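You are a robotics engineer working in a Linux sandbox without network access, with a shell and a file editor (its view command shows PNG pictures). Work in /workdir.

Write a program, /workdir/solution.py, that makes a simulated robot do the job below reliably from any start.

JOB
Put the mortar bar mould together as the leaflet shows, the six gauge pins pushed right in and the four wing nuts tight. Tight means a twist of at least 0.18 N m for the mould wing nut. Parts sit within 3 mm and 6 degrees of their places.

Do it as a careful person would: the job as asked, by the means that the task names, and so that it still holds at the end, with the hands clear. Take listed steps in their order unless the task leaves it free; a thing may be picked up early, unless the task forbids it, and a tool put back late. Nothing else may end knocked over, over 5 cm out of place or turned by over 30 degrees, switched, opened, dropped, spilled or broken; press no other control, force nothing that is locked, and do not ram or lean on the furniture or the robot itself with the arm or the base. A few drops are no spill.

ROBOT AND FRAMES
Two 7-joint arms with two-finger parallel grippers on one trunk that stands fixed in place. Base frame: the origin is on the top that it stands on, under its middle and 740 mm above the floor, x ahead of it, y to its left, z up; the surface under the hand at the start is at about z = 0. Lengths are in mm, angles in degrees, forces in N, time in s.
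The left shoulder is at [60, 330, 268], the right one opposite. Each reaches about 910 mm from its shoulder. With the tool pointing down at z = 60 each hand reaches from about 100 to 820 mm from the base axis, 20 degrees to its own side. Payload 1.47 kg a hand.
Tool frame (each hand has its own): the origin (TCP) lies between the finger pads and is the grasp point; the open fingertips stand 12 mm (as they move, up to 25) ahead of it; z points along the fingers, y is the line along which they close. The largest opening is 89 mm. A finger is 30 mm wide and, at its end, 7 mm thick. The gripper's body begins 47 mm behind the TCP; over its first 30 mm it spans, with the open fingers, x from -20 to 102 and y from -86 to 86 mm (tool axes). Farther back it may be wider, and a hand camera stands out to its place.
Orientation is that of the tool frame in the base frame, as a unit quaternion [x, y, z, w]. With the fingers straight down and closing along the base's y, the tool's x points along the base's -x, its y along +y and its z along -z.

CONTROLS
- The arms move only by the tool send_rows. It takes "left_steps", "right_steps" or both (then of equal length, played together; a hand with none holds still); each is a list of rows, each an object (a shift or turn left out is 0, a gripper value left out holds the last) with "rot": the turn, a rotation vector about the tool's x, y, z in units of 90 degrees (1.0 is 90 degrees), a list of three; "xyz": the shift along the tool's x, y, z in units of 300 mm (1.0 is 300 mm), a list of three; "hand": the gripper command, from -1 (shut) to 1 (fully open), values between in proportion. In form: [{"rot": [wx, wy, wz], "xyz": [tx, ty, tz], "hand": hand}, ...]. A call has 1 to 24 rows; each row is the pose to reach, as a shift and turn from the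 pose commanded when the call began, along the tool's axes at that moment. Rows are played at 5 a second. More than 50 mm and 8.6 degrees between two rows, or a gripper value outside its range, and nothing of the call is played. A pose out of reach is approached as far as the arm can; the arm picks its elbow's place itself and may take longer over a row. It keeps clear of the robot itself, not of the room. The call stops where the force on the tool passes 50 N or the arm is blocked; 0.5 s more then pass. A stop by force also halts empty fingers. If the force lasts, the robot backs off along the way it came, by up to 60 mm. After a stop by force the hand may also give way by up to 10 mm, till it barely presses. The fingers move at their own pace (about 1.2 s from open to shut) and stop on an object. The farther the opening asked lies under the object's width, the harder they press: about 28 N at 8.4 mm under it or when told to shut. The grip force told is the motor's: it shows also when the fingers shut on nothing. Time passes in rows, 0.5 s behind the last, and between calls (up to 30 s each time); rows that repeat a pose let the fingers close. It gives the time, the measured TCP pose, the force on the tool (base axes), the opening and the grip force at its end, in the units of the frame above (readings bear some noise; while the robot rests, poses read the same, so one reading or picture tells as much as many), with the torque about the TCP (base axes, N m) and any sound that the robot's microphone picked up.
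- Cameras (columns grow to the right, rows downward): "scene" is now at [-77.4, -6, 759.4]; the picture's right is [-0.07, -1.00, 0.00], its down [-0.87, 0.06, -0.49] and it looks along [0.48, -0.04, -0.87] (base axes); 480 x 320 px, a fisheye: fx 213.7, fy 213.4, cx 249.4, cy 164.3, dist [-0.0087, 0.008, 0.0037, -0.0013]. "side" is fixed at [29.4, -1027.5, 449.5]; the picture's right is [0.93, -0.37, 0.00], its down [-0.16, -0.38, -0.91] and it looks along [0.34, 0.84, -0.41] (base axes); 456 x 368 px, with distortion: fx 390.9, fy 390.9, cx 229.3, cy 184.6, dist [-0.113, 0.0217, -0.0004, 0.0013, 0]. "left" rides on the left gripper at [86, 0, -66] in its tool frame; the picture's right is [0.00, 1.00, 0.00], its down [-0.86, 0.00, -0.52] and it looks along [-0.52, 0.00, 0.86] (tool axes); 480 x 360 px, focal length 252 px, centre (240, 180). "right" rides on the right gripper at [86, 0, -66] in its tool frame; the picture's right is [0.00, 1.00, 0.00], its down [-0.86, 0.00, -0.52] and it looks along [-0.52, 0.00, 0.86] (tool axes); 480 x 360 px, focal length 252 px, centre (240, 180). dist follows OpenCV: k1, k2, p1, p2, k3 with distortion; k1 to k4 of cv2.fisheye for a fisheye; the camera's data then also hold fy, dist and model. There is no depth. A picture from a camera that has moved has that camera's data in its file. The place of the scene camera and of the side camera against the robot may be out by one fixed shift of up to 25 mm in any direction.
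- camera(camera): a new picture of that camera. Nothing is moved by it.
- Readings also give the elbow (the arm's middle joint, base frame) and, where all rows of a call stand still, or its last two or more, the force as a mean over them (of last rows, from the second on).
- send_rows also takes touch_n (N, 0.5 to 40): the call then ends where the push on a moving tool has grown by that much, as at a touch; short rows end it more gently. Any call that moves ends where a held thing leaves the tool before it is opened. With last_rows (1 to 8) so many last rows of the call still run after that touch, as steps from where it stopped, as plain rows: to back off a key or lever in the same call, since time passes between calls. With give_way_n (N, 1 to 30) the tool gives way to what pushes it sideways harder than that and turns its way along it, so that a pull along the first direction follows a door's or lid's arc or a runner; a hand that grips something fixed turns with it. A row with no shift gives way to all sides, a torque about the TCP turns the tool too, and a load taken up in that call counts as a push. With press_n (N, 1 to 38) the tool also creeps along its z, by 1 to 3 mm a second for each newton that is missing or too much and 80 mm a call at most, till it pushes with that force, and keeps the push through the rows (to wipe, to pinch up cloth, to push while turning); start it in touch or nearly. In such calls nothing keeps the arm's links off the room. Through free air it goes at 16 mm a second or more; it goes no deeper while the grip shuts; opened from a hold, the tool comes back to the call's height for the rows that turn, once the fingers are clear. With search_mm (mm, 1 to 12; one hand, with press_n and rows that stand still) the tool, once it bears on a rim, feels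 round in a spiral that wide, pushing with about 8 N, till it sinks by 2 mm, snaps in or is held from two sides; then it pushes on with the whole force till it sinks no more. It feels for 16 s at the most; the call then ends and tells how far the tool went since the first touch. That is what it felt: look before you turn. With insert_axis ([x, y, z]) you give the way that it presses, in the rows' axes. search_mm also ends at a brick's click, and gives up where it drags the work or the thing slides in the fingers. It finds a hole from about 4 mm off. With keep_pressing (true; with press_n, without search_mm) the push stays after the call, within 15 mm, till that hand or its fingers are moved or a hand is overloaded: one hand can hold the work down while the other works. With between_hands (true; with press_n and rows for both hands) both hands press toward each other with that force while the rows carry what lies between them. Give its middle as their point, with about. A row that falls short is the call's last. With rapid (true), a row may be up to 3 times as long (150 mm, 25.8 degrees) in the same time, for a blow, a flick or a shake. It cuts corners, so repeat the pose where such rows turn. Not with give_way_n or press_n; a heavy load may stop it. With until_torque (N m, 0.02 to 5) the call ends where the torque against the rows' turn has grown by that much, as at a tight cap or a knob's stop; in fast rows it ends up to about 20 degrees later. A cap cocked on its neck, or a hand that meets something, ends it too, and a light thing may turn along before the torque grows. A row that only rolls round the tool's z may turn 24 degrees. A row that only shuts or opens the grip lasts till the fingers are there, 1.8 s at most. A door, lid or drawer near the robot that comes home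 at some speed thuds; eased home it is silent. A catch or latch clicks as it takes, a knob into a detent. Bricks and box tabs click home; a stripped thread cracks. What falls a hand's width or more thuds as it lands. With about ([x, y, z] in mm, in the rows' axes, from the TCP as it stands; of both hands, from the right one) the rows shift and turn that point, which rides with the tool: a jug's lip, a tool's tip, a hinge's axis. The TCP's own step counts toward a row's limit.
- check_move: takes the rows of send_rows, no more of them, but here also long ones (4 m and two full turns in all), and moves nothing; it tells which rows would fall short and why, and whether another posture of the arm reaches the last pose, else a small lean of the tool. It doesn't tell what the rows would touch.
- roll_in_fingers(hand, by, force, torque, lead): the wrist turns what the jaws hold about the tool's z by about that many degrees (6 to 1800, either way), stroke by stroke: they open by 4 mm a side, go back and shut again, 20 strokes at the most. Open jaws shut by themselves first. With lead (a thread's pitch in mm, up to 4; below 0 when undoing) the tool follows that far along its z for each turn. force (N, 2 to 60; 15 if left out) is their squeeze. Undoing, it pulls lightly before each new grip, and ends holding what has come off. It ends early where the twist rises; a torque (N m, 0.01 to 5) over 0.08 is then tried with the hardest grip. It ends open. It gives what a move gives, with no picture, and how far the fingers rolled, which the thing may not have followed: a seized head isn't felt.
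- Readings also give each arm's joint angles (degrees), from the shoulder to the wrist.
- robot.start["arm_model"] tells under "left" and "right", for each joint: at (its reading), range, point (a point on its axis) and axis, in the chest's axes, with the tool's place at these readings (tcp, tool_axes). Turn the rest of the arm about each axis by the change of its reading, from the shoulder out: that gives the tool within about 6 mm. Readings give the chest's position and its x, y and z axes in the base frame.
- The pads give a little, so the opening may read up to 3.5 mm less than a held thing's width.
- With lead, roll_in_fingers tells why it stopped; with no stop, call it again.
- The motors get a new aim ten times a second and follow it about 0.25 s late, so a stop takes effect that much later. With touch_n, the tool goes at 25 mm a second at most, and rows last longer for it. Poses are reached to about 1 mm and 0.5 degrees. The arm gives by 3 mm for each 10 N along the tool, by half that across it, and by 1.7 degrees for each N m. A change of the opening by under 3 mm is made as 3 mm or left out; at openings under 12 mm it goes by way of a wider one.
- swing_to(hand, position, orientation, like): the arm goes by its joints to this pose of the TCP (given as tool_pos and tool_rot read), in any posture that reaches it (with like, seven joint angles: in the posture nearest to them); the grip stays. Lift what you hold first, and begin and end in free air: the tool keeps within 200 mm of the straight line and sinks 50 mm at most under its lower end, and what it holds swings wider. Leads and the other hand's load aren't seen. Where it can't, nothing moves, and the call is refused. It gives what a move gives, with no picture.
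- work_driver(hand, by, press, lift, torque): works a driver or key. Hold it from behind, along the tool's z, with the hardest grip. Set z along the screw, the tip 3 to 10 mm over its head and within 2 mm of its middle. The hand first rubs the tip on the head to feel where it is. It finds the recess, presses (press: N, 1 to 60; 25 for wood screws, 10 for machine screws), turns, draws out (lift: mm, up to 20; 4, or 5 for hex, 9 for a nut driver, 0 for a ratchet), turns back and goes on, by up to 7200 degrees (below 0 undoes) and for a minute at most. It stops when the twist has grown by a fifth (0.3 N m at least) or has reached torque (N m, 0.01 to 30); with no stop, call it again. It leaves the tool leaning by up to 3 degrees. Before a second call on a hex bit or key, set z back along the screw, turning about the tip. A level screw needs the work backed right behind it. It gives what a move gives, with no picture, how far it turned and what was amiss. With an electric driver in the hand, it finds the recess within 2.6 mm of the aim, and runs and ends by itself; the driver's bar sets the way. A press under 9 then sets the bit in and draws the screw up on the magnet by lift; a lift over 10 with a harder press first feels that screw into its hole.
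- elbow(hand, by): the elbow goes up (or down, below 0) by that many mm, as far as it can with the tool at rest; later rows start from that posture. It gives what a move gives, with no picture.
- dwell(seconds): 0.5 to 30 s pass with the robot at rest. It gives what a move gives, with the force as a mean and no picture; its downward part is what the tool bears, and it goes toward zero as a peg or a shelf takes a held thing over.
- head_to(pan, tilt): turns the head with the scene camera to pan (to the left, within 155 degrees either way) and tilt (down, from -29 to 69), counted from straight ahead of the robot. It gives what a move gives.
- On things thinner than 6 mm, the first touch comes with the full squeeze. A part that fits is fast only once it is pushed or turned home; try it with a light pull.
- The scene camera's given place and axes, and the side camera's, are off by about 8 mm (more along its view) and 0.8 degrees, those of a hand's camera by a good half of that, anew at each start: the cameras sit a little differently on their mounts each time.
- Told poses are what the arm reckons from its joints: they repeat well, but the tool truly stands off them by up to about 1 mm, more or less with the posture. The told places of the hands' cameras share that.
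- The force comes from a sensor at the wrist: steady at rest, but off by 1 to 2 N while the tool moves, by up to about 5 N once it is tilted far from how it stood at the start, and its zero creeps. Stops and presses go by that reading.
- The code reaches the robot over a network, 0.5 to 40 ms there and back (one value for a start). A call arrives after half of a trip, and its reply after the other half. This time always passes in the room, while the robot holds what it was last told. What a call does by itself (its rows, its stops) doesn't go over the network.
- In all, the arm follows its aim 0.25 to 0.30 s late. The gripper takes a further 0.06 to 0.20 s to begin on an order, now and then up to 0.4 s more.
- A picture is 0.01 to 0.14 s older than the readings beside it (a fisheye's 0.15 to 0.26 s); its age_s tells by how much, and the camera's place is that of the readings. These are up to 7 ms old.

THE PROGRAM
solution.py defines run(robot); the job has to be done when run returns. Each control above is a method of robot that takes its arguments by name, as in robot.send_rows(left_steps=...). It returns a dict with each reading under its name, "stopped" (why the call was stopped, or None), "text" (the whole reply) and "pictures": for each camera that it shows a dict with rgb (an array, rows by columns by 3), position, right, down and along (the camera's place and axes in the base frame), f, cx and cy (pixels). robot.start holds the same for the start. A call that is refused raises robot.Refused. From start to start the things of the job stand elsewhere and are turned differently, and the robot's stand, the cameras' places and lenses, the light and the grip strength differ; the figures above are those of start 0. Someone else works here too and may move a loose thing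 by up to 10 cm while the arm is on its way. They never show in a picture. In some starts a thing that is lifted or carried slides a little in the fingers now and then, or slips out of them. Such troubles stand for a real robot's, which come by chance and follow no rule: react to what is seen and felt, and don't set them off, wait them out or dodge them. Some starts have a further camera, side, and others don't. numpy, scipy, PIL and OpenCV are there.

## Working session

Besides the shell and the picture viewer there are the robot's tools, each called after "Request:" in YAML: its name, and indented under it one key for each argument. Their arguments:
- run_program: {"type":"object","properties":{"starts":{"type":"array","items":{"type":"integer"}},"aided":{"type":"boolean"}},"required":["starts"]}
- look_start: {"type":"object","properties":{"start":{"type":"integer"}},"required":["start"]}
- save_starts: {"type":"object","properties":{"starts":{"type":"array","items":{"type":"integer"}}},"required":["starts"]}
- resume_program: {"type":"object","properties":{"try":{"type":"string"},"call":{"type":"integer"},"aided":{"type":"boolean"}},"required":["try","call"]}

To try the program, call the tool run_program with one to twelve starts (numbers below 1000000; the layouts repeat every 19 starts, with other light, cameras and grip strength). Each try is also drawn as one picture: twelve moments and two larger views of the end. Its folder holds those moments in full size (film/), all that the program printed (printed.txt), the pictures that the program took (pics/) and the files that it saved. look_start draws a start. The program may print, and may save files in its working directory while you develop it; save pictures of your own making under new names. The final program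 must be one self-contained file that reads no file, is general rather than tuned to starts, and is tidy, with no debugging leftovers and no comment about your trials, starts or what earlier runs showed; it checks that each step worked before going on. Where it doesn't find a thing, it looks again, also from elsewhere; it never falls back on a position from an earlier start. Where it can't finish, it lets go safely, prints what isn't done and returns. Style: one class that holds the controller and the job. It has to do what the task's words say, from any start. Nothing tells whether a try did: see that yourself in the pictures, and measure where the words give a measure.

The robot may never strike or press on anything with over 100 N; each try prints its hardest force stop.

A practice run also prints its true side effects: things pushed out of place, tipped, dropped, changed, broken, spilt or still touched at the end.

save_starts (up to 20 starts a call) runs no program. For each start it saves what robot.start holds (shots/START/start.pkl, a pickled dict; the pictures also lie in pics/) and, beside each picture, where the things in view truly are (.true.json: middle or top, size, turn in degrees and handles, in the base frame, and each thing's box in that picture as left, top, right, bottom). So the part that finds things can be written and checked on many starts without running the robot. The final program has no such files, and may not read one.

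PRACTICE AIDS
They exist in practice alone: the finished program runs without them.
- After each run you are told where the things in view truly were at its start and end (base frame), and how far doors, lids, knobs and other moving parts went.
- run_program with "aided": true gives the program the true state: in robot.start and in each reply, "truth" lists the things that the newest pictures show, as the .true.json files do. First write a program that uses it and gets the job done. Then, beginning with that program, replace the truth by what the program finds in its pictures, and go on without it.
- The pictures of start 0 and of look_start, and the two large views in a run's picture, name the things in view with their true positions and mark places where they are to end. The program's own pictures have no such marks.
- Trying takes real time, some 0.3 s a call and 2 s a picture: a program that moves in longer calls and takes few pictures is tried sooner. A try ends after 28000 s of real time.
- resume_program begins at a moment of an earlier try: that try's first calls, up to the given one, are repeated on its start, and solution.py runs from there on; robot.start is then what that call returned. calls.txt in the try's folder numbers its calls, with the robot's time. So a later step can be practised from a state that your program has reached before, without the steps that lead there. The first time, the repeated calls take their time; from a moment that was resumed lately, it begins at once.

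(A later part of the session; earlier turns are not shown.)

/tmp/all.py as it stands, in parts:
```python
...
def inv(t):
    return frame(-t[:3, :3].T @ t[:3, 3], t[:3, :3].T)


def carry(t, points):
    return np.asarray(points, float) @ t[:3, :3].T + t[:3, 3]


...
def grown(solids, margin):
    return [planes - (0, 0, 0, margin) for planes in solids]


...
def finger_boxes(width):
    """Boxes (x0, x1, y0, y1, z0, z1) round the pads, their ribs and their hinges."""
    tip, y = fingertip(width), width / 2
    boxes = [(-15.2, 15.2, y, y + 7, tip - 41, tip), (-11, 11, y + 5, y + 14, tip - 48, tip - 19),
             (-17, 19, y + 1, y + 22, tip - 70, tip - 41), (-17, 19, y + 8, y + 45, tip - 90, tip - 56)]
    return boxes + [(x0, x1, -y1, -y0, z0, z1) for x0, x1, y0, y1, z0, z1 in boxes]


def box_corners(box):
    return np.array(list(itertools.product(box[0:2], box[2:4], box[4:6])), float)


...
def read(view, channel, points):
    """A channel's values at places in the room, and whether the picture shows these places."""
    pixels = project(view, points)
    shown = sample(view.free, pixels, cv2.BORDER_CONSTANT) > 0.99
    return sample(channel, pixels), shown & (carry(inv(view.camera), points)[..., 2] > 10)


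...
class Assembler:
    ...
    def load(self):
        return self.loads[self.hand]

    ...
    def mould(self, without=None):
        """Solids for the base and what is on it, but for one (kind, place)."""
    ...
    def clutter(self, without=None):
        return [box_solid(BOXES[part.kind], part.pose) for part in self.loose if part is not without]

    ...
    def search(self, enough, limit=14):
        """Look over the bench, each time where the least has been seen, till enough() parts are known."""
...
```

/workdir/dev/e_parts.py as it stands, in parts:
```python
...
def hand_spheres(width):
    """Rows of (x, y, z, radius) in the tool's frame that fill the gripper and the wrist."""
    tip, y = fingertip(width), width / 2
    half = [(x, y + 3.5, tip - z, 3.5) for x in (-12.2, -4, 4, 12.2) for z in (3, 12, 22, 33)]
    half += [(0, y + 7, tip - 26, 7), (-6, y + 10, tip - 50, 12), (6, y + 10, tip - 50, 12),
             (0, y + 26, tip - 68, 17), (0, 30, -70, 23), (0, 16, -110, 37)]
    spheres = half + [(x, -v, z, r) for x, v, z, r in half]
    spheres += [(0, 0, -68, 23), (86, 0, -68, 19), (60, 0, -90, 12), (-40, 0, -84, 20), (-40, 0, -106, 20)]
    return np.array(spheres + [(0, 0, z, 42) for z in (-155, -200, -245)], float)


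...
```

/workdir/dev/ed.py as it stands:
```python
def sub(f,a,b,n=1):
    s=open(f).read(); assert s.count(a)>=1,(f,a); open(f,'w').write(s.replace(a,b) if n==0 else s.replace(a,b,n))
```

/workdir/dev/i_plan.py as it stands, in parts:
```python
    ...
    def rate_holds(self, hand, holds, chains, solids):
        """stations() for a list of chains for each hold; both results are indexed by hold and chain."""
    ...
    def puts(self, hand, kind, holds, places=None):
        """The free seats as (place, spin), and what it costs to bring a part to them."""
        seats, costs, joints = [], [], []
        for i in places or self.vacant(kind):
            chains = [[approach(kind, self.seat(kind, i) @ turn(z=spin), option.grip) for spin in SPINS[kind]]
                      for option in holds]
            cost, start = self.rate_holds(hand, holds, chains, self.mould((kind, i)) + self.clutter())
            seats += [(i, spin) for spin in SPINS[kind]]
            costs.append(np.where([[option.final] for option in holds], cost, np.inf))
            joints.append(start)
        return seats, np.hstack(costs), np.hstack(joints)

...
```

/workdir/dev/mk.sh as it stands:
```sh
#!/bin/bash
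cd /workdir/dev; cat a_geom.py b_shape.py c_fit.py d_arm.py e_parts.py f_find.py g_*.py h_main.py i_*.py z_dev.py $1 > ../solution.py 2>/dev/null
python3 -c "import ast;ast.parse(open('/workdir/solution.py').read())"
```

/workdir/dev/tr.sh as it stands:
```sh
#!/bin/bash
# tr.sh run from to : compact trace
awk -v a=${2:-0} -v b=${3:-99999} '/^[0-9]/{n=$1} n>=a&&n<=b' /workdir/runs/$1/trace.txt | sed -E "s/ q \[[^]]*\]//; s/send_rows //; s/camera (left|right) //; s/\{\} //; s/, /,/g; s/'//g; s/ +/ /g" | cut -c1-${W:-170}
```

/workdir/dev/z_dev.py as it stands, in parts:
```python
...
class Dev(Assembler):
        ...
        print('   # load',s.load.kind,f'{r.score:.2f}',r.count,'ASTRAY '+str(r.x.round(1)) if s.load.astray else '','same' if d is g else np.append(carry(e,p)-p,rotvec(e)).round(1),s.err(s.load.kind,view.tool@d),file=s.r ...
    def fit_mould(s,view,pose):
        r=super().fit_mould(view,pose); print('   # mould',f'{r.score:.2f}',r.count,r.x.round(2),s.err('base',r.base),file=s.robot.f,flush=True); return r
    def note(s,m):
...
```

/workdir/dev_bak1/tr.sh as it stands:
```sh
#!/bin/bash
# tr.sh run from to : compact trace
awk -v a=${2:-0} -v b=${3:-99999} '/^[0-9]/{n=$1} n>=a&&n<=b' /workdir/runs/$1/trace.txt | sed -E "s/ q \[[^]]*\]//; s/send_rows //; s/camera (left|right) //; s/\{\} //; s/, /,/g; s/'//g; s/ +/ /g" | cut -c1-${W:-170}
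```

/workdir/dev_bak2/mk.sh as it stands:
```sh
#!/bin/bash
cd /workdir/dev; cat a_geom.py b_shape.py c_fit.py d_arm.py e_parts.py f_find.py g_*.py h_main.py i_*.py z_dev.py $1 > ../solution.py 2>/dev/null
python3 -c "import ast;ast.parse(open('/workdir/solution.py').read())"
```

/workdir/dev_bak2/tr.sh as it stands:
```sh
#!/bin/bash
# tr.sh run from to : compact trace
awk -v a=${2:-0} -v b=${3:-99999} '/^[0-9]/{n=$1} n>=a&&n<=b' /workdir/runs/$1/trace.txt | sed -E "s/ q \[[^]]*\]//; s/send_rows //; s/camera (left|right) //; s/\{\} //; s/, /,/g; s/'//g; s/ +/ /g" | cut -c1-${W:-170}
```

```bash
cd /workdir/dev; W=200 ./tr.sh 039_start9 19 125
```

```text
19 v007 [retrieve,look_down,look_at]
 # mould 0.87 582 [-0.3 -0.95 -0.04 -0.69 0.05 0.21 0.04 -0.04 0.23 -0.06] err[ 0.3 -0.8 -33.7] yaw-0.4 tilt0
 # HOW pin [340. 33. 7.] right 0 0 [-12. 24.] [-39.32 38.45 0. ] [19 t=1497.4 real=24]
20 right 1 t 1500.8 [341.5,33.9,154.3] F [-0.4,-0.4,0.0] T [0.07,-0.08,-0.02] w 0.0 22.5 
21 swing_to right 0 t 1503.3 [339.9,29.8,138.5] F [-0.1,-0.3,0.1] T [0.05,-0.03,-0.03] w 0.0 22.1 
22 right 4 t 1504.6 [339.8,29.9,82.6] F [-0.7,-0.2,0.3] T [0.03,-0.1,-0.01] w 0.0 22.9 
23 right 9 {touch_n: 6} t 1506.9 [340.2,29.6,41.9] F [-0.3,-0.1,0.0] T [0.03,-0.07,-0.02] w 0.0 22.8 
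24 right 19 {press_n: 5} t 1511.3 [302.1,68.3,38.7] F [0.9,-1.7,5.4] T [0.04,-0.18,-0.03] w 0.0 22.6 
25 right 7 t 1513.2 [300.0,68.0,135.8] F [-0.3,0.1,0.1] T [0.0,-0.06,-0.02] w 0.0 23.5 
 # STEP fit_next (pin,) False 1513.2
26 right 1 t 1515.7 [300.2,68.0,135.4] F [-0.5,0.2,0.2] T [-0.01,-0.09,-0.02] w 87.6 0.0 
27 swing_to right 0 t 1517.8 [528.8,-66.4,188.4] F [-0.4,-0.2,0.2] T [0.03,-0.08,-0.06] w 87.6 0.0 
28 right 1 t 1519.3 [529.9,-67.6,188.0] F [-0.3,-0.2,0.1] T [0.03,-0.08,-0.06] w 87.6 0.1 
29 v008 [search,look_down,look_at]
 # mould 0.87 658 [ 0.48 0.56 0.1 -0.63 0.35 0.45 0.03 -0.3 0.46 -0.05] err[ 0.8 -0.2 -33.6] yaw-0.3 tilt0
30 swing_to right 0 t 1521.8 [433.7,44.2,225.1] F [-0.4,0.1,0.6] T [-0.05,-0.11,-0.08] w 87.6 0.1 
31 v009 [advance,fit_next,search]
 # PICK right pin [305. 68. 7.] 0 32 True 3.4
32 right 1 t 1524.0 [433.9,44.2,225.0] F [-0.2,0.1,0.5] T [-0.05,-0.08,-0.07] w 51.7 0.0 
33 swing_to right 0 t 1528.3 [325.5,61.0,126.4] F [-0.5,-0.4,0.0] T [0.07,-0.09,-0.02] w 51.7 0.1 
34 v010 [pick_up,grasp,locate]
 # MISHAP Mishap(something is in the way of the pin) [advance,fit_next,pick_up,pick_up,grasp]
 # PICK right pin [304. 67. 7.] 15 32 True 6.8
35 swing_to right 0 t 1530.2 [323.1,61.6,129.5] F [-0.7,-0.3,-0.2] T [0.04,-0.1,0.0] w 51.7 0.2 
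36 v011 [pick_up,grasp,locate]
37 right 1 t 1531.7 [323.0,61.7,129.6] F [-0.4,-0.2,-0.1] T [0.03,-0.06,-0.01] w 31.5 0.0 
38 right 5 t 1533.3 [323.1,62.6,69.2] F [-0.5,-0.1,0.4] T [0.03,-0.07,0.0] w 31.5 0.2 
39 v012 [pick_up,pick_up,grasp]
40 right 1 t 1534.5 [323.4,61.9,62.0] F [-0.6,-0.3,0.4] T [0.06,-0.07,0.01] w 31.5 0.1 
41 right 7 {touch_n: 6} t 1536.4 [323.6,61.5,29.2] F [-0.5,-0.1,0.1] T [0.01,-0.07,-0.01] w 31.5 0.1 
42 right 1 t 1538.2 [323.4,61.7,29.3] F [-0.3,-0.4,0.2] T [0.05,-0.05,0.01] w 16.0 16.6 
43 right 7 t 1540.2 [323.6,61.3,129.7] F [-0.4,0.0,-0.7] T [0.0,-0.08,-0.01] w 16.0 16.6 
44 v013 [fit_next,pick_up,pick_up]
 # load pin 0.65 121 [-1.1 -0. -0. 2. 0.5 -0.1] err[-0.4 0.9 -0.5] yaw0.1 tilt120
45 swing_to right 0 t 1541.9 [554.9,-17.2,125.8] F [-0.6,-0.2,-0.2] T [0.03,-0.09,-0.01] w 16.0 16.8 
46 v014 [advance,fit_next,deliver]
 # load pin 0.84 120 [ 0.9 -0. -0. 0.4 -0.3 -0.2] err[ 0.2 -0.2 0.3] yaw-0.0 tilt122
 # mould 0.75 435 [-1.55 0.24 -0.04 -0.41 0.01 0.02 0. -0.11 0.06 -0.02] err[ -0.8 -0. -33.4] yaw-0.3 tilt0
47 right 4 t 1543.5 [599.2,-15.8,86.7] F [-0.8,-0.1,-0.1] T [0.02,-0.13,-0.01] w 16.0 16.4 
48 right 3 t 1544.6 [601.4,-15.5,54.4] F [-0.5,-0.1,0.1] T [0.02,-0.07,0.0] w 16.0 16.7 
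49 right 3 t 1545.7 [599.0,-15.7,53.9] F [-0.6,-0.3,-0.1] T [0.06,-0.09,0.01] w 16.0 16.8 
50 right 24 {touch_n: 8} t 1551.1 [594.0,-15.4,54.7] F [-0.3,-0.7,-0.5] T [0.03,-0.09,0.01] w 16.0 16.4 
51 right 24 {touch_n: 6} t 1556.4 [572.5,-15.9,54.6] F [0.1,-0.3,0.2] T [0.03,-0.04,0.01] w 16.0 15.7 
52 right 1 t 1557.5 [572.6,-15.9,54.6] F [-0.2,-0.3,0.5] T [0.05,-0.02,0.0] w 31.5 0.1 
53 right 3 t 1558.7 [593.7,-16.0,54.3] F [-0.9,0.0,0.3] T [0.01,-0.12,0.0] w 31.5 0.0 
54 right 1 t 1559.8 [593.9,-16.0,54.3] F [-0.8,-0.2,0.3] T [0.03,-0.12,0.0] w 0.0 22.6 
55 right 14 {touch_n: 7} t 1563.3 [584.3,-16.3,54.8] F [1.4,-0.1,1.1] T [0.04,-0.05,-0.01] w 0.0 22.3 stopped in row 14 (right hand): the force on the tool changed by as much as was asked; the 
56 right 1 t 1564.1 [592.6,-15.5,53.2] F [-0.4,-0.4,0.2] T [0.06,-0.07,0.01] w 0.0 22.3 
57 right 3 t 1565.2 [593.3,-15.5,133.6] F [-0.1,0.3,0.6] T [-0.03,-0.01,-0.02] w 0.0 23.1 
 # STEP fit_next (pin,) True 1565.2
58 right 1 t 1567.2 [593.4,-15.4,133.6] F [-0.2,0.0,0.3] T [0.0,-0.03,-0.01] w 87.6 0.0 
59 swing_to right 0 t 1568.2 [520.2,-17.0,146.8] F [-0.4,-0.4,0.3] T [0.06,-0.05,0.0] w 87.6 0.0 
60 right 1 t 1569.0 [520.3,-16.9,146.5] F [-0.4,-0.4,0.3] T [0.07,-0.05,0.01] w 87.6 0.1 
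61 v015 [advance,inspect_pins,look_at]
 # mould 0.84 743 [ 0.85 0.22 0.05 -1.05 0.15 0.74 0.03 -0.14 0.66 -0.02] err[ 0.1 0.2 -34.1] yaw-0.3 tilt0
 # pin 3 0.2 err[ 0. 0.2 -1.1] yaw-0.3 tilt8
 # pin 4 -0.0 err[ 0.4 0.2 -1.1] yaw-0.3 tilt119
 # pin 5 -0.0 err[-0.2 0.2 -1.1] yaw-0.3 tilt7
 # STEP inspect_pins (1,) True 1569.0
 # PICK left lying nut [264. -6. 6.] 0 50 False 22.6
62 swing_to right 0 t 1571.6 [561.6,-139.3,451.7] F [-0.1,-0.4,0.0] T [0.06,-0.02,0.02] w 87.6 0.1 
63 swing_to right 0 t 1573.4 [376.9,-282.9,651.8] F [-0.7,-0.2,0.3] T [0.04,-0.1,-0.01] w 87.6 0.0 
64 left 1 t 1574.5 [407.3,330.1,664.2] F [0.7,-0.3,0.2] T [0.05,0.12,0.01] w 69.5 0.0 
65 swing_to left 0 t 1576.2 [484.5,89.9,421.4] F [0.4,-0.2,-0.2] T [0.04,0.07,-0.01] w 69.5 0.1 
66 swing_to left 0 t 1578.0 [267.2,-3.5,122.8] F [0.6,-0.8,-0.1] T [0.13,0.11,0.0] w 69.5 0.1 
67 v016 [pick_up,grasp,locate]
 # MISHAP Mishap(the nut is not where it was) [advance,fit_next,pick_up,pick_up,grasp,locate]
 # RETRIEVE upturned nut [267. -6. 10.] 0.0 0 [67 t=1578.0 real=117]
68 left 1 t 1580.4 [267.7,-3.6,123.1] F [0.9,-0.6,-0.1] T [0.09,0.15,0.0] w 87.6 0.2 
69 swing_to left 0 t 1581.6 [285.6,4.3,194.1] F [0.7,-0.6,-0.2] T [0.09,0.13,-0.03] w 87.6 0.0 
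70 left 1 t 1582.4 [285.3,4.4,193.8] F [0.7,-0.6,-0.2] T [0.1,0.13,-0.03] w 87.6 0.0 
71 v017 [retrieve,look_down,look_at]
 # mould 0.89 604 [ 1.28 -0.12 0.23 -0.65 0.2 -0.02 -0.04 -0.07 0.2 0.02] err[ 1.3 0.1 -33.6] yaw-0.0 tilt0
 # HOW upturned nut [267. -6. 11.] left 0 0 [ 0. 24.] [21.68 23.53 0. ] [71 t=1582.4 real=121]
72 left 1 t 1584.8 [285.3,4.4,193.7] F [0.6,-0.5,-0.3] T [0.08,0.12,-0.02] w 0.0 23.0 
73 swing_to left 0 t 1588.0 [253.8,-20.6,136.4] F [0.8,-0.5,-0.1] T [0.09,0.14,0.0] w 0.0 22.3 
74 left 4 t 1589.3 [254.6,-20.5,81.6] F [0.7,-0.6,0.1] T [0.09,0.12,-0.01] w 0.0 22.8 
75 left 9 {touch_n: 6} t 1591.6 [254.7,-20.2,41.1] F [0.8,-0.7,0.1] T [0.11,0.13,0.0] w 0.0 22.5 
76 left 11 {touch_n: 6} t 1594.4 [276.3,3.2,37.1] F [0.6,-0.6,0.7] T [0.1,0.08,0.0] w 0.0 22.9 
77 left 7 t 1596.3 [276.4,3.2,137.7] F [0.9,-0.9,0.1] T [0.13,0.15,0.0] w 0.0 22.6 
 # STEP fit_next (nut,) False 1596.3
78 left 1 t 1598.4 [276.1,3.5,136.8] F [0.6,-0.8,0.1] T [0.11,0.11,0.0] w 88.0 0.0 
79 swing_to left 0 t 1600.1 [444.5,-44.3,155.2] F [0.8,-0.6,0.2] T [0.1,0.14,0.01] w 88.0 0.2 
80 left 1 t 1600.9 [444.0,-44.4,155.3] F [0.6,-0.6,0.3] T [0.1,0.12,0.01] w 88.0 0.0 
81 v018 [search,look_down,look_at]
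 # mould 0.89 700 [-1.26 -0.23 -0.06 -0.39 0.25 0.29 0.01 -0.04 0.72 -0. ] err[ 0.1 -0.1 -33.4] yaw-0.1 tilt0
82 swing_to left 0 t 1603.5 [190.1,-8.8,248.6] F [0.5,-0.6,0.5] T [0.1,0.12,0.02] w 88.0 0.0 
83 v019 [advance,fit_next,search]
 # PICK left lying nut [277. 8. 6.] -35 50 True 3.8
84 left 1 t 1605.3 [190.3,-8.6,248.5] F [0.5,-0.6,0.4] T [0.09,0.1,0.02] w 69.9 0.1 
85 swing_to left 0 t 1608.6 [272.3,2.5,127.5] F [1.2,-1.4,1.0] T [0.12,0.23,0.16] w 69.9 0.1 
86 v020 [pick_up,grasp,locate]
87 left 1 t 1610.0 [272.1,2.7,127.3] F [1.3,-1.2,0.9] T [0.11,0.23,0.15] w 50.0 0.1 
88 left 5 t 1611.5 [272.7,4.8,67.0] F [1.4,-1.0,0.9] T [0.08,0.25,0.15] w 50.0 0.0 
89 v021 [pick_up,pick_up,grasp]
90 left 1 t 1612.6 [273.2,4.3,59.3] F [1.2,-1.2,0.9] T [0.1,0.22,0.14] w 50.0 0.1 
91 left 1 t 1613.9 [272.9,4.4,59.1] F [1.3,-1.2,1.0] T [0.1,0.23,0.15] w 17.3 0.2 
92 left 2 t 1614.8 [279.3,10.9,48.3] F [1.4,-1.2,1.0] T [0.09,0.25,0.16] w 17.3 0.0 
93 left 8 {touch_n: 6} t 1617.2 [279.3,10.3,37.3] F [1.0,-1.4,1.9] T [0.08,0.23,0.14] w 17.3 0.1 stopped in row 8 (left hand): the force on the tool changed by as much as was asked; the c 
94 left 4 t 1618.5 [279.2,11.9,44.1] F [1.5,-1.0,0.7] T [0.09,0.24,0.14] w 17.3 0.1 
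95 left 1 t 1619.9 [279.2,11.9,44.1] F [1.3,-1.0,0.6] T [0.1,0.21,0.13] w 50.0 0.0 
96 left 2 t 1620.8 [272.9,4.8,42.7] F [1.4,-1.1,0.9] T [0.1,0.24,0.15] w 50.0 0.1 
97 left 4 {touch_n: 6} t 1622.2 [272.8,5.0,27.7] F [1.3,-1.0,1.1] T [0.07,0.24,0.13] w 50.0 0.0 
98 left 1 t 1623.7 [272.8,4.1,29.0] F [1.3,-2.1,5.7] T [0.03,0.16,0.14] w 35.5 17.1 
99 left 7 t 1625.6 [273.6,5.6,127.7] F [1.3,-1.1,0.8] T [0.1,0.22,0.13] w 35.5 17.1 
100 v022 [fit_next,pick_up,pick_up]
 # load nut 0.79 168 [-0.3 -0. -0. -0.1 -1.9 -0.3] err[1.3 1. 0.3] yaw0.8 tilt91
101 swing_to left 0 t 1626.6 [298.8,8.7,139.5] F [1.4,-1.3,0.7] T [0.12,0.23,0.15] w 35.5 17.3 
102 swing_to left 0 t 1629.5 [588.6,-72.8,206.4] F [-0.2,0.1,0.3] T [0.05,-0.03,0.02] w 35.5 17.1 
103 swing_to left 0 t 1630.3 [565.0,-87.0,175.1] F [0.6,0.0,0.8] T [0.11,0.01,-0.06] w 35.5 17.6 
104 v023 [advance,fit_next,deliver]
 # load nut 0.77 166 [-0. -0.2 -0. 0.3 0.4 -0.5] err[ 0.2 -0.4 -1.3] yaw-12.5 tilt1
 # mould 0.83 394 [-0.02 0.03 -0.06 -0.49 0.07 0.37 0.05 -0.01 0.24 -0.06] err[ 0.1 -0.1 -33.5] yaw-0.1 tilt0
105 left 6 t 1632.4 [562.2,-88.3,103.5] F [0.2,0.0,0.8] T [0.11,-0.03,-0.02] w 35.5 17.1 
106 v024 [fit_next,deliver,start_nut]
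 # mould 0.87 265 [ 0.42 -0.32 -0.03 -0.29 0.13 0.11 0.03 -0.15 0.3 -0.09] err[ 0.5 -0.4 -33.3] yaw-0.2 tilt0
107 left 2 t 1633.5 [564.0,-87.2,87.4] F [0.2,0.0,0.6] T [0.09,-0.02,-0.02] w 35.5 17.6 
108 left 3 t 1634.7 [562.3,-88.6,83.1] F [0.2,0.1,0.6] T [0.09,-0.01,-0.01] w 35.5 17.1 
109 left 24 {touch_n: 8} t 1640.0 [563.1,-88.0,78.4] F [0.1,1.2,3.0] T [0.13,0.05,-0.05] w 35.5 17.0 
110 left 24 {touch_n: 6} t 1643.4 [563.2,-88.2,78.3] F [0.1,1.4,4.3] T [0.12,0.08,-0.04] w 35.5 17.0 stopped in row 14 (left hand): the force on the tool changed by as much as was asked; the 
111 left 24 {touch_n: 6} t 1646.2 [563.5,-89.0,78.2] F [0.2,0.5,2.4] T [0.09,0.04,-0.03] w 35.1 16.6 stopped in row 12 (left hand): the force on the tool changed by as much as was asked; the 
112 left 24 {touch_n: 6} t 1650.4 [563.6,-89.0,78.1] F [-0.1,0.5,1.7] T [0.06,0.03,-0.01] w 35.1 16.9 stopped in row 18 (left hand): the force on the tool changed by as much as was asked; the 
113 left 24 {touch_n: 6} t 1654.6 [563.6,-89.2,77.9] F [0.1,0.2,1.9] T [0.08,0.03,-0.04] w 35.1 16.7 stopped in row 19 (left hand): the force on the tool changed by as much as was asked; the 
114 left 24 t 1660.0 [563.7,-88.9,84.1] F [0.3,0.1,0.3] T [0.06,0.01,-0.04] w 35.1 16.8 
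115 left 1 t 1660.7 [564.8,-88.2,87.0] F [0.3,0.1,0.8] T [0.1,-0.01,-0.02] w 35.1 16.4 
116 left 3 t 1661.8 [564.4,-88.2,82.9] F [0.4,0.0,0.7] T [0.11,0.0,-0.04] w 35.1 17.0 
117 left 24 {touch_n: 8} t 1667.2 [563.7,-88.2,78.5] F [-1.8,1.1,1.2] T [0.08,0.04,-0.07] w 35.1 16.3 
118 left 24 {touch_n: 6} t 1669.7 [563.6,-88.6,78.4] F [-0.8,0.3,3.4] T [0.09,0.09,-0.07] w 34.8 16.0 stopped in row 10 (left hand): the force on the tool changed by as much as was asked; the 
119 left 24 {touch_n: 6} t 1671.2 [565.0,-89.8,78.7] F [0.8,0.1,1.7] T [0.09,0.0,-0.02] w 32.5 0.1 stopped in row 4 (left hand): the held thing left the tool; the commanded pose is now the 
 # MISHAP Mishap(the nut slipped out of the fingers) [advance,fit_next,deliver,start_nut,feel_in,wiggle,play,check_load]
120 left 1 t 1672.3 [564.9,-89.8,78.5] F [0.3,0.1,0.9] T [0.1,-0.01,-0.03] w 44.5 0.1 
121 left 7 {touch_n: 20} t 1674.3 [564.3,-90.0,112.9] F [0.4,0.3,0.6] T [0.05,0.02,-0.03] w 44.5 0.0 
 # end [121 t=1674.3 real=256]
```

```bash
cd /workdir/dev; cat > t28.py <<'E'
"nut / pin insertion sequences"
import glob,re,sys,numpy as np
for f in sorted(glob.glob('/workdir/runs/0*/trace.txt')):
    if int(f.split('/')[-2][:3])<int(sys.argv[1]): continue
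    L=open(f).read().split('\n'); pick=''
    for i,l in enumerate(L):
        if '# PICK' in l: pick=l.split('PICK')[1]
        if 'camera' in l and 'start_nut' in l:
            out=[];z0=None
            for m in L[i+1:i+40]:
                if '# STEP' in m or 'MISHAP' in m: out.append(m.strip()[:50]); break
                g=re.search(r'send_rows \w+ (\d+) (\{.*?\}) t \S+ \[(.*?)\] F \[(.*?)\].* w (\S+) ',m)
                if not g: continue
                z=float(g[3].split(',')[2]); n=int(g[1])
                if n==24 and 'touch' in g[2]:
                    if z0 is None: z0=prev
                    out.append(f"{z0-z:.1f}{'*' if 'stopped' in m else ''}")
                prev=z
            print(f.split('/')[-2],re.sub(r'\[.*\]','',pick),' '.join(out))
E
python3 t28.py 20
```

```text
036_start9  left lying nut  -35 50 True 3.9 4.6 10.4 # STEP fit_next ('nut',) True 1594.1
039_start9  left lying nut  -35 50 True 3.8 4.7 4.8* 4.9* 5.0* 5.2* 4.6 4.7* 4.4* # MISHAP Mishap('the nut slipped out of the finger
```

```bash
cd /workdir/dev; ls ../runs; sed -i "s/'start_nut' in l:/('start_nut' in l or ('deliver' in l and 'nut' in pick and not any('start_nut' in x for x in L[i:i+6]))):/" t28.py; python3 t28.py 20
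```

```text
002_start0
003_start0
004_start0
005_start0
006_start0
007_start0
008_start0
009_start0
009_start11
009_start5
010_start0
011_start0
012_start0
013_start0
014_start0
015_start0
016_start0
017_start0
018_start0
019_start0
020_start0
021_start0
022_start0
023_start0
024_start0
025_start0
026_start0
027_start0
027_start1
027_start2
027_start3
028_start3
029_start0
030_start0
030_start1
030_start10
030_start12
030_start16
030_start3
030_start5
030_start9
031_start3
032_start10
033_start9
034_start9
035_start9
036_start9
037_start9
038_start9
039_start9
027_start0  left nut  0 30 True 0.7 3.9 8.7 # STEP fit_next ('nut',) True 775.3
027_start0  right lying nut  0 50 True 4.9 4.7 7.8 # STEP fit_next ('nut',) True 827.8
027_start0  right lying nut  0 50 False 21.7 # STEP fit_next ('nut',) False 860.8
027_start0  left lying nut  0 50 True 18.5 # STEP fit_next ('nut',) False 953.8
027_start0  left lying nut  0 50 False 21.6 # STEP fit_next ('nut',) False 1005.6
027_start0  right lying nut  -35 50 True 12.7 # MISHAP Mishap('the nut has slid in the fingers')
027_start0  right lying nut  -35 50 True 12.7 # STEP fit_next ('nut',) False 1081.7
027_start2  left lying nut  0 50 True 1.1 4.3 8.3 # STEP fit_next ('nut',) True 1004.1
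027_start2  left nut  0 30 True 1.0 3.9 9.3* # STEP fit_next ('nut',) True 1041.8
027_start2  right lying nut  0 50 True 3.2 4.3 9.1 # STEP fit_next ('nut',) True 1082.5
027_start2  right lying nut  0 34 False 22.5 # STEP fit_next ('nut',) False 1113.8
027_start2  right lying nut  -35 50 True 2.3 5.2 9.7 # STEP fit_next ('nut',) True 1149.9
027_start3  right nut  0 30 True 1.3 4.2 8.4* # STEP fit_next ('nut',) True 868.4
027_start3  right lying nut  0 50 True 1.7 # STEP fit_next ('nut',) False 906.3
027_start3  left lying nut  0 50 True 2.3 5.1 9.4 # STEP fit_next ('nut',) True 972.8
027_start3  left lying nut  25 50 True 2.9 4.8 8.4 # STEP fit_next ('nut',) True 1009.1
027_start3  left lying nut  0 50 True 12.6 # STEP fit_next ('nut',) False 1041.1
027_start3  left lying nut  -35 50 True 8.1 # MISHAP Mishap('the nut has slid in the fingers')
027_start3  right lying nut  -24 50 True 12.8 # STEP fit_next ('nut',) False 1143.3
027_start3  left lying nut  -24 50 True 12.4 # STEP fit_next ('nut',) False 1177.3
027_start3  left lying nut  -35 50 True 14.7 # STEP fit_next ('nut',) False 1227.8
027_start3  left lying nut  -24 50 True 14.7 # STEP fit_next ('nut',) False 1254.9
027_start3  left lying nut  -35 50 True 18.2 # STEP fit_next ('nut',) False 1291.2
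030_start0  left nut  0 30 True 0.6 3.6 8.2* # STEP fit_next ('nut',) True 852.2
030_start0  right lying nut  0 50 True 1.9 1.6* 1.5* 1.5* 1.5* 5.0 8.4* # STEP fit_next ('nut',) True 922.0
030_start0  right lying nut  0 50 False 21.7 # STEP fit_next ('nut',) False 958.0
030_start0  right lying nut  -12 50 True 2.5 4.6 7.5* # STEP fit_next ('nut',) True 995.4
030_start0  right lying nut  0 50 False 21.7 # STEP fit_next ('nut',) False 1029.2
030_start0  left lying nut  -12 50 True 2.9 5.3 8.1* # STEP fit_next ('nut',) True 1070.6
030_start1  left nut  0 30 True 1.1 4.5 8.9 # STEP fit_next ('nut',) True 858.3
030_start1  left lying nut  -12 50 True 1.4 4.6 8.8 # STEP fit_next ('nut',) True 896.8
030_start1  right lying nut  -24 50 True 2.0 4.7 8.1* # STEP fit_next ('nut',) True 934.7
030_start1  right lying nut  12 50 False 22.2 # STEP fit_next ('nut',) False 967.0
030_start1  right lying nut  -35 50 True 3.7 5.2 6.8* 6.8* 6.9* 7.0* 5.0 6.7* 6.8* 6.9* 7.0* 5.5 6.7* 6.7* 6.8* 6.9* 5.8 6.6* 6.5* 6.5* 6.7* 5.4 6.5* 6.5*
030_start16  right nut  0 30 True 0.6 5.1 7.8 # STEP fit_next ('nut',) True 799.0
030_start16  right lying nut  0 50 True 1.0 4.9 8.9 # STEP fit_next ('nut',) True 842.7
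030_start16  right nut  20 30 True 1.9 4.6 7.6* # STEP fit_next ('nut',) True 877.5
030_start16  left lying nut  12 50 False 22.9 # STEP fit_next ('nut',) False 916.2
030_start16  right lying nut  0 50 True 2.3 2.5 2.6* 2.5 2.6* 2.5 2.7* 2.5 2.7* 2.8 2.9* # MISHAP Mishap('the nut did not go onto its stud'
030_start16  right lying nut  0 50 True 2.3 # STEP fit_next ('nut',) False 1040.7
030_start16  right lying nut  0 50 True 1.4 4.0 8.9 # STEP fit_next ('nut',) True 1079.0
030_start3  right nut  0 30 True 1.3 5.0 9.6 # STEP fit_next ('nut',) True 757.8
030_start3  right lying nut  0 50 True 2.2 4.2 9.4* # STEP fit_next ('nut',) True 797.2
030_start3  left lying nut  0 50 True 3.2 4.7 8.8* # STEP fit_next ('nut',) True 838.7
030_start3  left lying nut  25 50 True 4.3 3.8 8.1* # STEP fit_next ('nut',) True 875.0
030_start5  left lying nut  0 50 True 1.9 4.4 8.2 # STEP fit_next ('nut',) True 982.1
030_start5  left lying nut  0 50 True 1.8 4.8 7.8* # STEP fit_next ('nut',) True 1022.3
030_start5  left lying nut  0 50 True 1.4 4.6 9.6 # STEP fit_next ('nut',) True 1057.8
030_start5  left lying nut  25 50 True 8.2 # STEP fit_next ('nut',) False 1106.8
030_start5  left lying nut  0 50 True 3.6 4.7 8.8 # STEP fit_next ('nut',) True 1148.7
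030_start9  right nut  0 30 True 1.4 4.8 7.7 # STEP fit_next ('nut',) True 1217.2
030_start9  right lying nut  -24 50 True 2.4 4.4 7.9* # STEP fit_next ('nut',) True 1252.0
030_start9  left lying nut  -12 50 True 2.5 2.4 2.5* 2.2 2.3* 2.3* 2.3* 2.3 2.4* 2.4 2.5* # MISHAP Mishap('the nut did not go onto its stud'
030_start9  left lying nut  -12 50 True 2.5 # STEP fit_next ('nut',) False 1372.6
030_start9  left lying nut  0 50 True 1.6 5.1 8.3 # STEP fit_next ('nut',) True 1408.0
030_start9  left lying nut  0 50 False 22.4 # MISHAP Mishap('the nut slipped out of the finger
033_start9  right lying nut  0 50 True 21.9 # STEP fit_next ('nut',) False 1517.0
035_start9  right lying nut  -35 50 True 4.0 # STEP fit_next ('nut',) False 1540.7
035_start9  right lying nut  -35 50 True 6.9 # STEP fit_next ('nut',) False 1580.5
035_start9  right lying nut  -35 50 True 12.5 # STEP fit_next ('nut',) False 1635.9
035_start9  left lying nut  -35 50 True 13.9 # STEP fit_next ('nut',) False 1673.2
035_start9  right lying nut  -35 50 True 14.0 # STEP fit_next ('nut',) False 1725.4
035_start9  right lying nut  -35 50 True 3.3 # STEP fit_next ('nut',) False 1761.7
035_start9  right lying nut  -35 50 True 7.2 # STEP fit_next ('nut',) False 1802.9
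036_start9  left lying nut  -35 50 True 3.9 4.6 10.4 # STEP fit_next ('nut',) True 1594.1
039_start9  left lying nut  -35 50 True 3.8 4.7 4.8* 4.9* 5.0* 5.2* 4.6 4.7* 4.4* # MISHAP Mishap('the nut slipped out of the finger
```

```bash
cd /workdir/dev; cat dbg.py; cat > t29.py <<'E'
from dbg import *
d=pickle.load(open('/workdir/runs/039_start9/v024.pkl','rb')); st=d['state']; h=st['hand']
T=st['aims'][h].copy(); T[2,3]-=103.5-78.3
B=st['base']; g=st['loads'][h].grip
print('nut',carry(inv(B)@T@g,[(0,0,0),(18,0,15),(-18,0,15)]))
for b in finger_boxes(35.5):
    c=carry(inv(B)@T,box_corners(b)); print(c[np.argsort(c[:,2])[:2]].round(1).tolist())
E
python3 t29.py
```

```text
import pickle,sys,glob,os,time,json
sys.path.insert(0,'/workdir/dev')
from sheet import sheet
SRC=''.join(open(f).read() for f in sorted(glob.glob('/workdir/dev/[a-i]_*.py'))+['/workdir/dev/z_dev.py']); open('/tmp/all.py','w').write(SRC)
exec(compile(SRC,'/tmp/all.py','exec'))
np.set_printoptions(precision=2,suppress=True,linewidth=200)
S=lambda s:pickle.load(open(f'/workdir/shots/{s}/start.pkl','rb'))
def draw(items,scale=2,colour=(255,0,0),ims=None):
    ims={} if ims is None else ims
    for view,body,local,bl,own in items:
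        if id(view) not in ims: ims[id(view)]=cv2.resize(view.rgb,None,fx=scale,fy=scale,interpolation=cv2.INTER_CUBIC)
        im=ims[id(view)]; e=seen_edges(view,body,local,bl,own)
        for p in (e.pixels+.5)*scale-.5: cv2.circle(im,(int(round(p[0])),int(round(p[1]))),0 if scale<3 else 1,colour,-1)
    return list(ims.values())
def restore(path):
    d=pickle.load(open(path,'rb')); j=Dev.__new__(Dev); vars(j).update(d['state']); j.dice=np.random.default_rng(0); [vars(j).setdefault(*kv) for kv in dict(home=j.base,roomy=set(),pulls=0,margin=0.,spilt=True,tints={h:(.3,5.) for h in HANDS}).items()]; [vars(p).setdefault('floor',0.) for p in j.loose]
    j.robot=Bag(truth=d['truth'],camera=lambda camera:{'pictures':{camera:d['picture']}},calls=0,T=0,f=open('/dev/null','w'))
    v=None
    if d['camera']!='scene': v=j.look(); v.rgb=d['picture']['rgb']
    return j,v,d
def shots(run,word=''):
    out=[]
    for p in sorted(glob.glob(f'/workdir/runs/{run}/v*.pkl')):
        if word in ' '.join(pickle.load(open(p,'rb'))['where']): out.append(p)
    return out
def layout(s):
    "all true things of a layout"
    T={}
    for f in glob.glob(f'/workdir/shots/{s%19}/pics/*.true.json'):
        for t in json.load(open(f))['things']: T[tuple(t['centre'])]=t
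    return list(T.values())
nut [[  86.    -91.     62.8 ]
 [ 101.59 -100.     77.8 ]
 [  70.41  -82.     77.8 ]]
[[70.9, -68.4, 54.2], [76.9, -72.0, 54.3]]
[[71.6, -53.1, 68.1], [79.3, -57.7, 68.2]]
[[75.7, -30.4, 75.2], [93.7, -41.1, 75.4]]
[[62.2, -7.9, 83.2], [94.0, -26.7, 83.6]]
[[107.4, -90.1, 54.7], [113.4, -93.7, 54.8]]
[[118.5, -81.0, 68.8], [126.2, -85.6, 68.9]]
[[126.0, -60.3, 75.9], [144.0, -71.0, 76.1]]
[[138.3, -53.0, 84.3], [170.1, -71.9, 84.7]]
```

```bash
cd /workdir/dev; python3 - <<'E'
from ed import sub
sub('e_parts.py','''    half += [(0, y + 7, tip - 26, 7),''','''    half += [(x, y + v, tip - 1.2, 1.2) for x in (-14, 14) for v in (1.2, 5.8)]
    half += [(0, y + 7, tip - 26, 7),''')
sub('i_plan.py','''            cost, start = self.rate_holds(hand, holds, chains, self.mould((kind, i)) + self.clutter())
            seats +=''','''            solids = grown(self.mould((kind, i)), 2.5 * (kind == 'nut')) + self.clutter()
            cost, start = self.rate_holds(hand, holds, chains, solids)
            seats +=''')
E
cat t4.py; (timeout 560 python3 t4.py 0 2 4 6 8 11 > o1.txt 2>&1 & timeout 560 python3 t4.py 7 13 14 15 17 18 > o2.txt 2>&1; wait); cut -c1-220 o1.txt o2.txt | tail -60
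```

```text
"offline: plan the whole job on true layouts"
from dbg import *
LF=pickle.load(open('leaflets.pkl','rb'))
KIND={v:k for k,v in NAMES.items()}
def setup(s):
    j=Dev(Bag(start=dict(S(s)))); j.leaflet=LF[s]@shift(x=10)
    for t in layout(s):
        c=flat(*t['centre'][:2],t['yaw'])
        if t['name']=='mould base': j.base=c
        elif t['name'] in KIND:
            k=KIND[t['name']]; p={'plate':c@turn(z=90),'wall':c,'pin':c@shift(-4,0,7),'nut':c@NUT_LYING if t['tilt']>45 else c}[k]
            j.loose.append(Bag(kind=k,pose=p,trust=1,misses=0,floor=0))
    for h in HANDS: j.now[h+'_joint angles']=REST; j.now[h+'_width']=40
    return j
import faulthandler,resource; faulthandler.dump_traceback_later(int(os.environ.get("TO",9000)),exit=True); resource.setrlimit(resource.RLIMIT_AS,(1500<<20,1500<<20))
def go(j,q):
    try: r=len(j.route(q))
    except Mishap: r='NOROUTE'
    j.now[j.hand+'_joint angles']=q; return r
for s in map(int,sys.argv[1:]):
    j=setup(s); T=time.time(); out=[]
    if j.missing('nut')>0: j.loose.append(Bag(kind='nut',pose=flat(*j.free_spots(60)[0][:2],40)@NUT_LYING,trust=1,misses=0,floor=0))
    for kind in COUNT:
        bad=0
        for _ in range(12):
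            if bad>1: break
            if len(j.fitted[kind])==COUNT[kind]: break
            p=j.plan(kind)
            if p is None: out.append(f'NOPICK {kind} {[q.pose[:2,3] for q in j.loose if q.kind==kind]}'); break
            if p.hand!=j.hand: go(j,REST); j.hand=p.hand
            r=go(j,p.joints); j.loose=[q for q in j.loose if q is not p.part]
            if p.slide is not None:
                p.part.pose=p.part.pose@p.slide; j.loose.append(p.part); out.append(f'DRAG{p.hand[0]}({p.cost:.0f},{p.slide[:2,3].round()},{heading(p.slide):.0f})[{r}]'); continue
            L=j.loads[j.hand]=Bag(**vars(p.hold),kind=kind,stance=stance(p.part))
            seats,c,q=j.puts(j.hand,kind,[L]); k=[h is p.hold for h in HOLDS[L.stance]].index(True)
            if np.isfinite(c.min()):
                b=c[0].argmin(); r2=go(j,q[0,b]); j.fitted[kind].add(seats[b][0]); out.append(f'{L.stance[:2]}{p.hand[0].upper()}{k}({p.cost:.0f},{c.min():.0f})'+('' if r in(1,2,3) and r2 in(1,2,3) else f'[{r},{r2}]'))
            else:
                try: e=j.plan_relay()
                except Mishap as m: out.append(str(m)); j.loads[j.hand]=None; break
                r2=go(j,e.joints); bad+=e.cost>=20; j.loose.append(Bag(kind=kind,pose=e.pose,trust=1,misses=0,floor=0)); out.append(f'RELAY-{L.stance[:2]}{p.hand[0].upper()}{k}({p.cost:.0f},{e.cost:.0f})'+('' if r in(1,2,3) and r2 in(1,2,3) else f'[{r},{r2}]'))
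            j.loads[j.hand]=None
    print(s,f'{time.time()-T:.0f}s',*out,flush=True)
0 19s plR0(1,0) plR0(3,0) waR0(0,0) waR10(0,0) waL0(1,0) waL0(0,0) piR0(2,1) piR0(1,1) piR0(1,1) piR0(2,2) piL0(3,1) piR4(8,2) nuR0(1,0) lyR0(1,1) lyR1(3,1) RELAY-lyR7(22,2) lyL1(2,1)
2 23s plL10(0,0) plR10(1,0) waR0(0,0) waR0(0,0) waL0(1,0) waL0(2,0) piL0(1,1) piL0(2,1) piL0(2,1) piR0(2,1) piR0(2,2) RELAY-piR15(25,1) piL0(2,1) nuL0(1,0) lyL1(2,1) lyR1(3,1) RELAY-lyR13(23,3) lyR2(3,2)
4 19s plL10(0,0) plR2(2,0) waR10(0,0) waR10(0,0) waL0(1,0) waL0(3,0) piL0(1,1) piL0(1,1) piL0(2,1) piR0(2,1) piR0(2,1) piR0(2,1) nuR4(1,0) lyR0(2,1) lyR1(4,2) RELAY-lyR10(22,2) lyR0(2,2)
6 18s plL0(0,0) plR16(2,0) waR0(0,0) waR10(1,0) waL10(1,0) waL0(0,0) piL0(1,1) piL0(1,1) piL0(1,1) piL0(2,1) piL0(2,2) piL0(3,3) nuL4(1,0) nuL4(1,0) nuL4(1,1) lyL0(2,2)
8 13s plR0(1,0) plR10(1,0) waR10(0,0) waR10(1,0) waL0(1,0) waL10(2,0) piL0(2,1) piL0(2,1) piL0(2,1) piL0(2,1) piR0(2,1) piL4(4,2) lyR0(2,1)[1,4] lyR0(3,1) lyL2(3,0) lyL0(5,3)
11 18s plR0(2,0) plL11(3,0) waL0(1,0) waR0(1,0) waR0(0,0) waR10(0,0) piR0(1,1) piR0(1,1) piR0(2,1) piR0(2,1) RELAY-piR14(23,1) piR0(2,1) NOPICK pin [] nuR4(1,0) lyR0(1,1) lyR0(2,1) lyR0(3,2)
7 20s plL10(0,0) plL0(0,0) waL10(1,0) waR10(1,0) waR10(1,0) waL16(4,1) piL0(1,1) piL0(1,1) piL0(1,1) piR0(2,1) piR4(3,2) piL6(5,1) lyR0(1,0) lyL0(2,1) lyR0(2,1) nuR11(3,0)
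13 20s plL10(0,0) plR10(2,1) waR10(0,0) waL10(1,0) waL0(0,0) waR10(2,0) piR0(1,1) piR0(1,1) piR0(2,1) piL0(2,1) piL0(1,1) piL0(2,1) nuL0(1,0) lyL1(2,1) lyR4(5,0) RELAY-lyR7(22,1) lyR1(2,1)
14 10s plL10(0,0) plR2(2,0) waR10(0,0) waR0(0,0) waL0(1,0) waR6(5,1) piR0(1,1) piR0(1,1) piR2(2,1) piL0(2,1) piR0(3,1) piR0(3,1) lyR0(0,0) lyL0(2,0) lyL0(3,2) lyR0(4,2)
15 18s plL0(0,0) plR0(1,0) waR10(0,0) waR0(0,0) waL0(1,0) DRAGr(1,[ 2. 44.],0)[2] waR10(0,0) piR0(1,1) piR0(1,1) piR0(1,1) piR0(1,1) piR0(2,1) piR0(2,2) nuR4(1,0) lyR0(1,1) lyR0(2,1) lyL3(3,0)
17 22s plL0(0,0) plL0(0,0) waR10(1,0) waR10(0,0) waR0(0,0) waR6(4,1) piR0(1,1) piR0(2,1) piR0(2,1) piL0(2,1) piL0(2,1) piL4(3,1) nuL0(1,0) lyL1(1,0) lyR0(1,0) RELAY-lyR7(21,2) lyR1(2,1)
18 11s plL10(1,0) plR10(2,1) waR0(1,0) waR0(1,0) waL0(1,0) waL0(1,0) piL0(1,1) piL0(1,1) piL0(1,1) piR0(2,1) piR0(2,1) piL0(4,3) lyL1(1,0) lyR1(2,1) lyL1(2,1) lyL3(4,2)
```

```bash
cd /workdir/dev; sed -i 's/def fit_mould(s,view,pose):/def fit_mould(s,view,pose,*a):/; s/r=super().fit_mould(view,pose);/r=super().fit_mould(view,pose,*a);/' z_dev.py; cat rf.py; ./mk.sh rf.py
```

```text
def run(robot):
    spy=Spy(robot); j=Dev(spy); spy.job=j; j.work(); j.say('end')
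```

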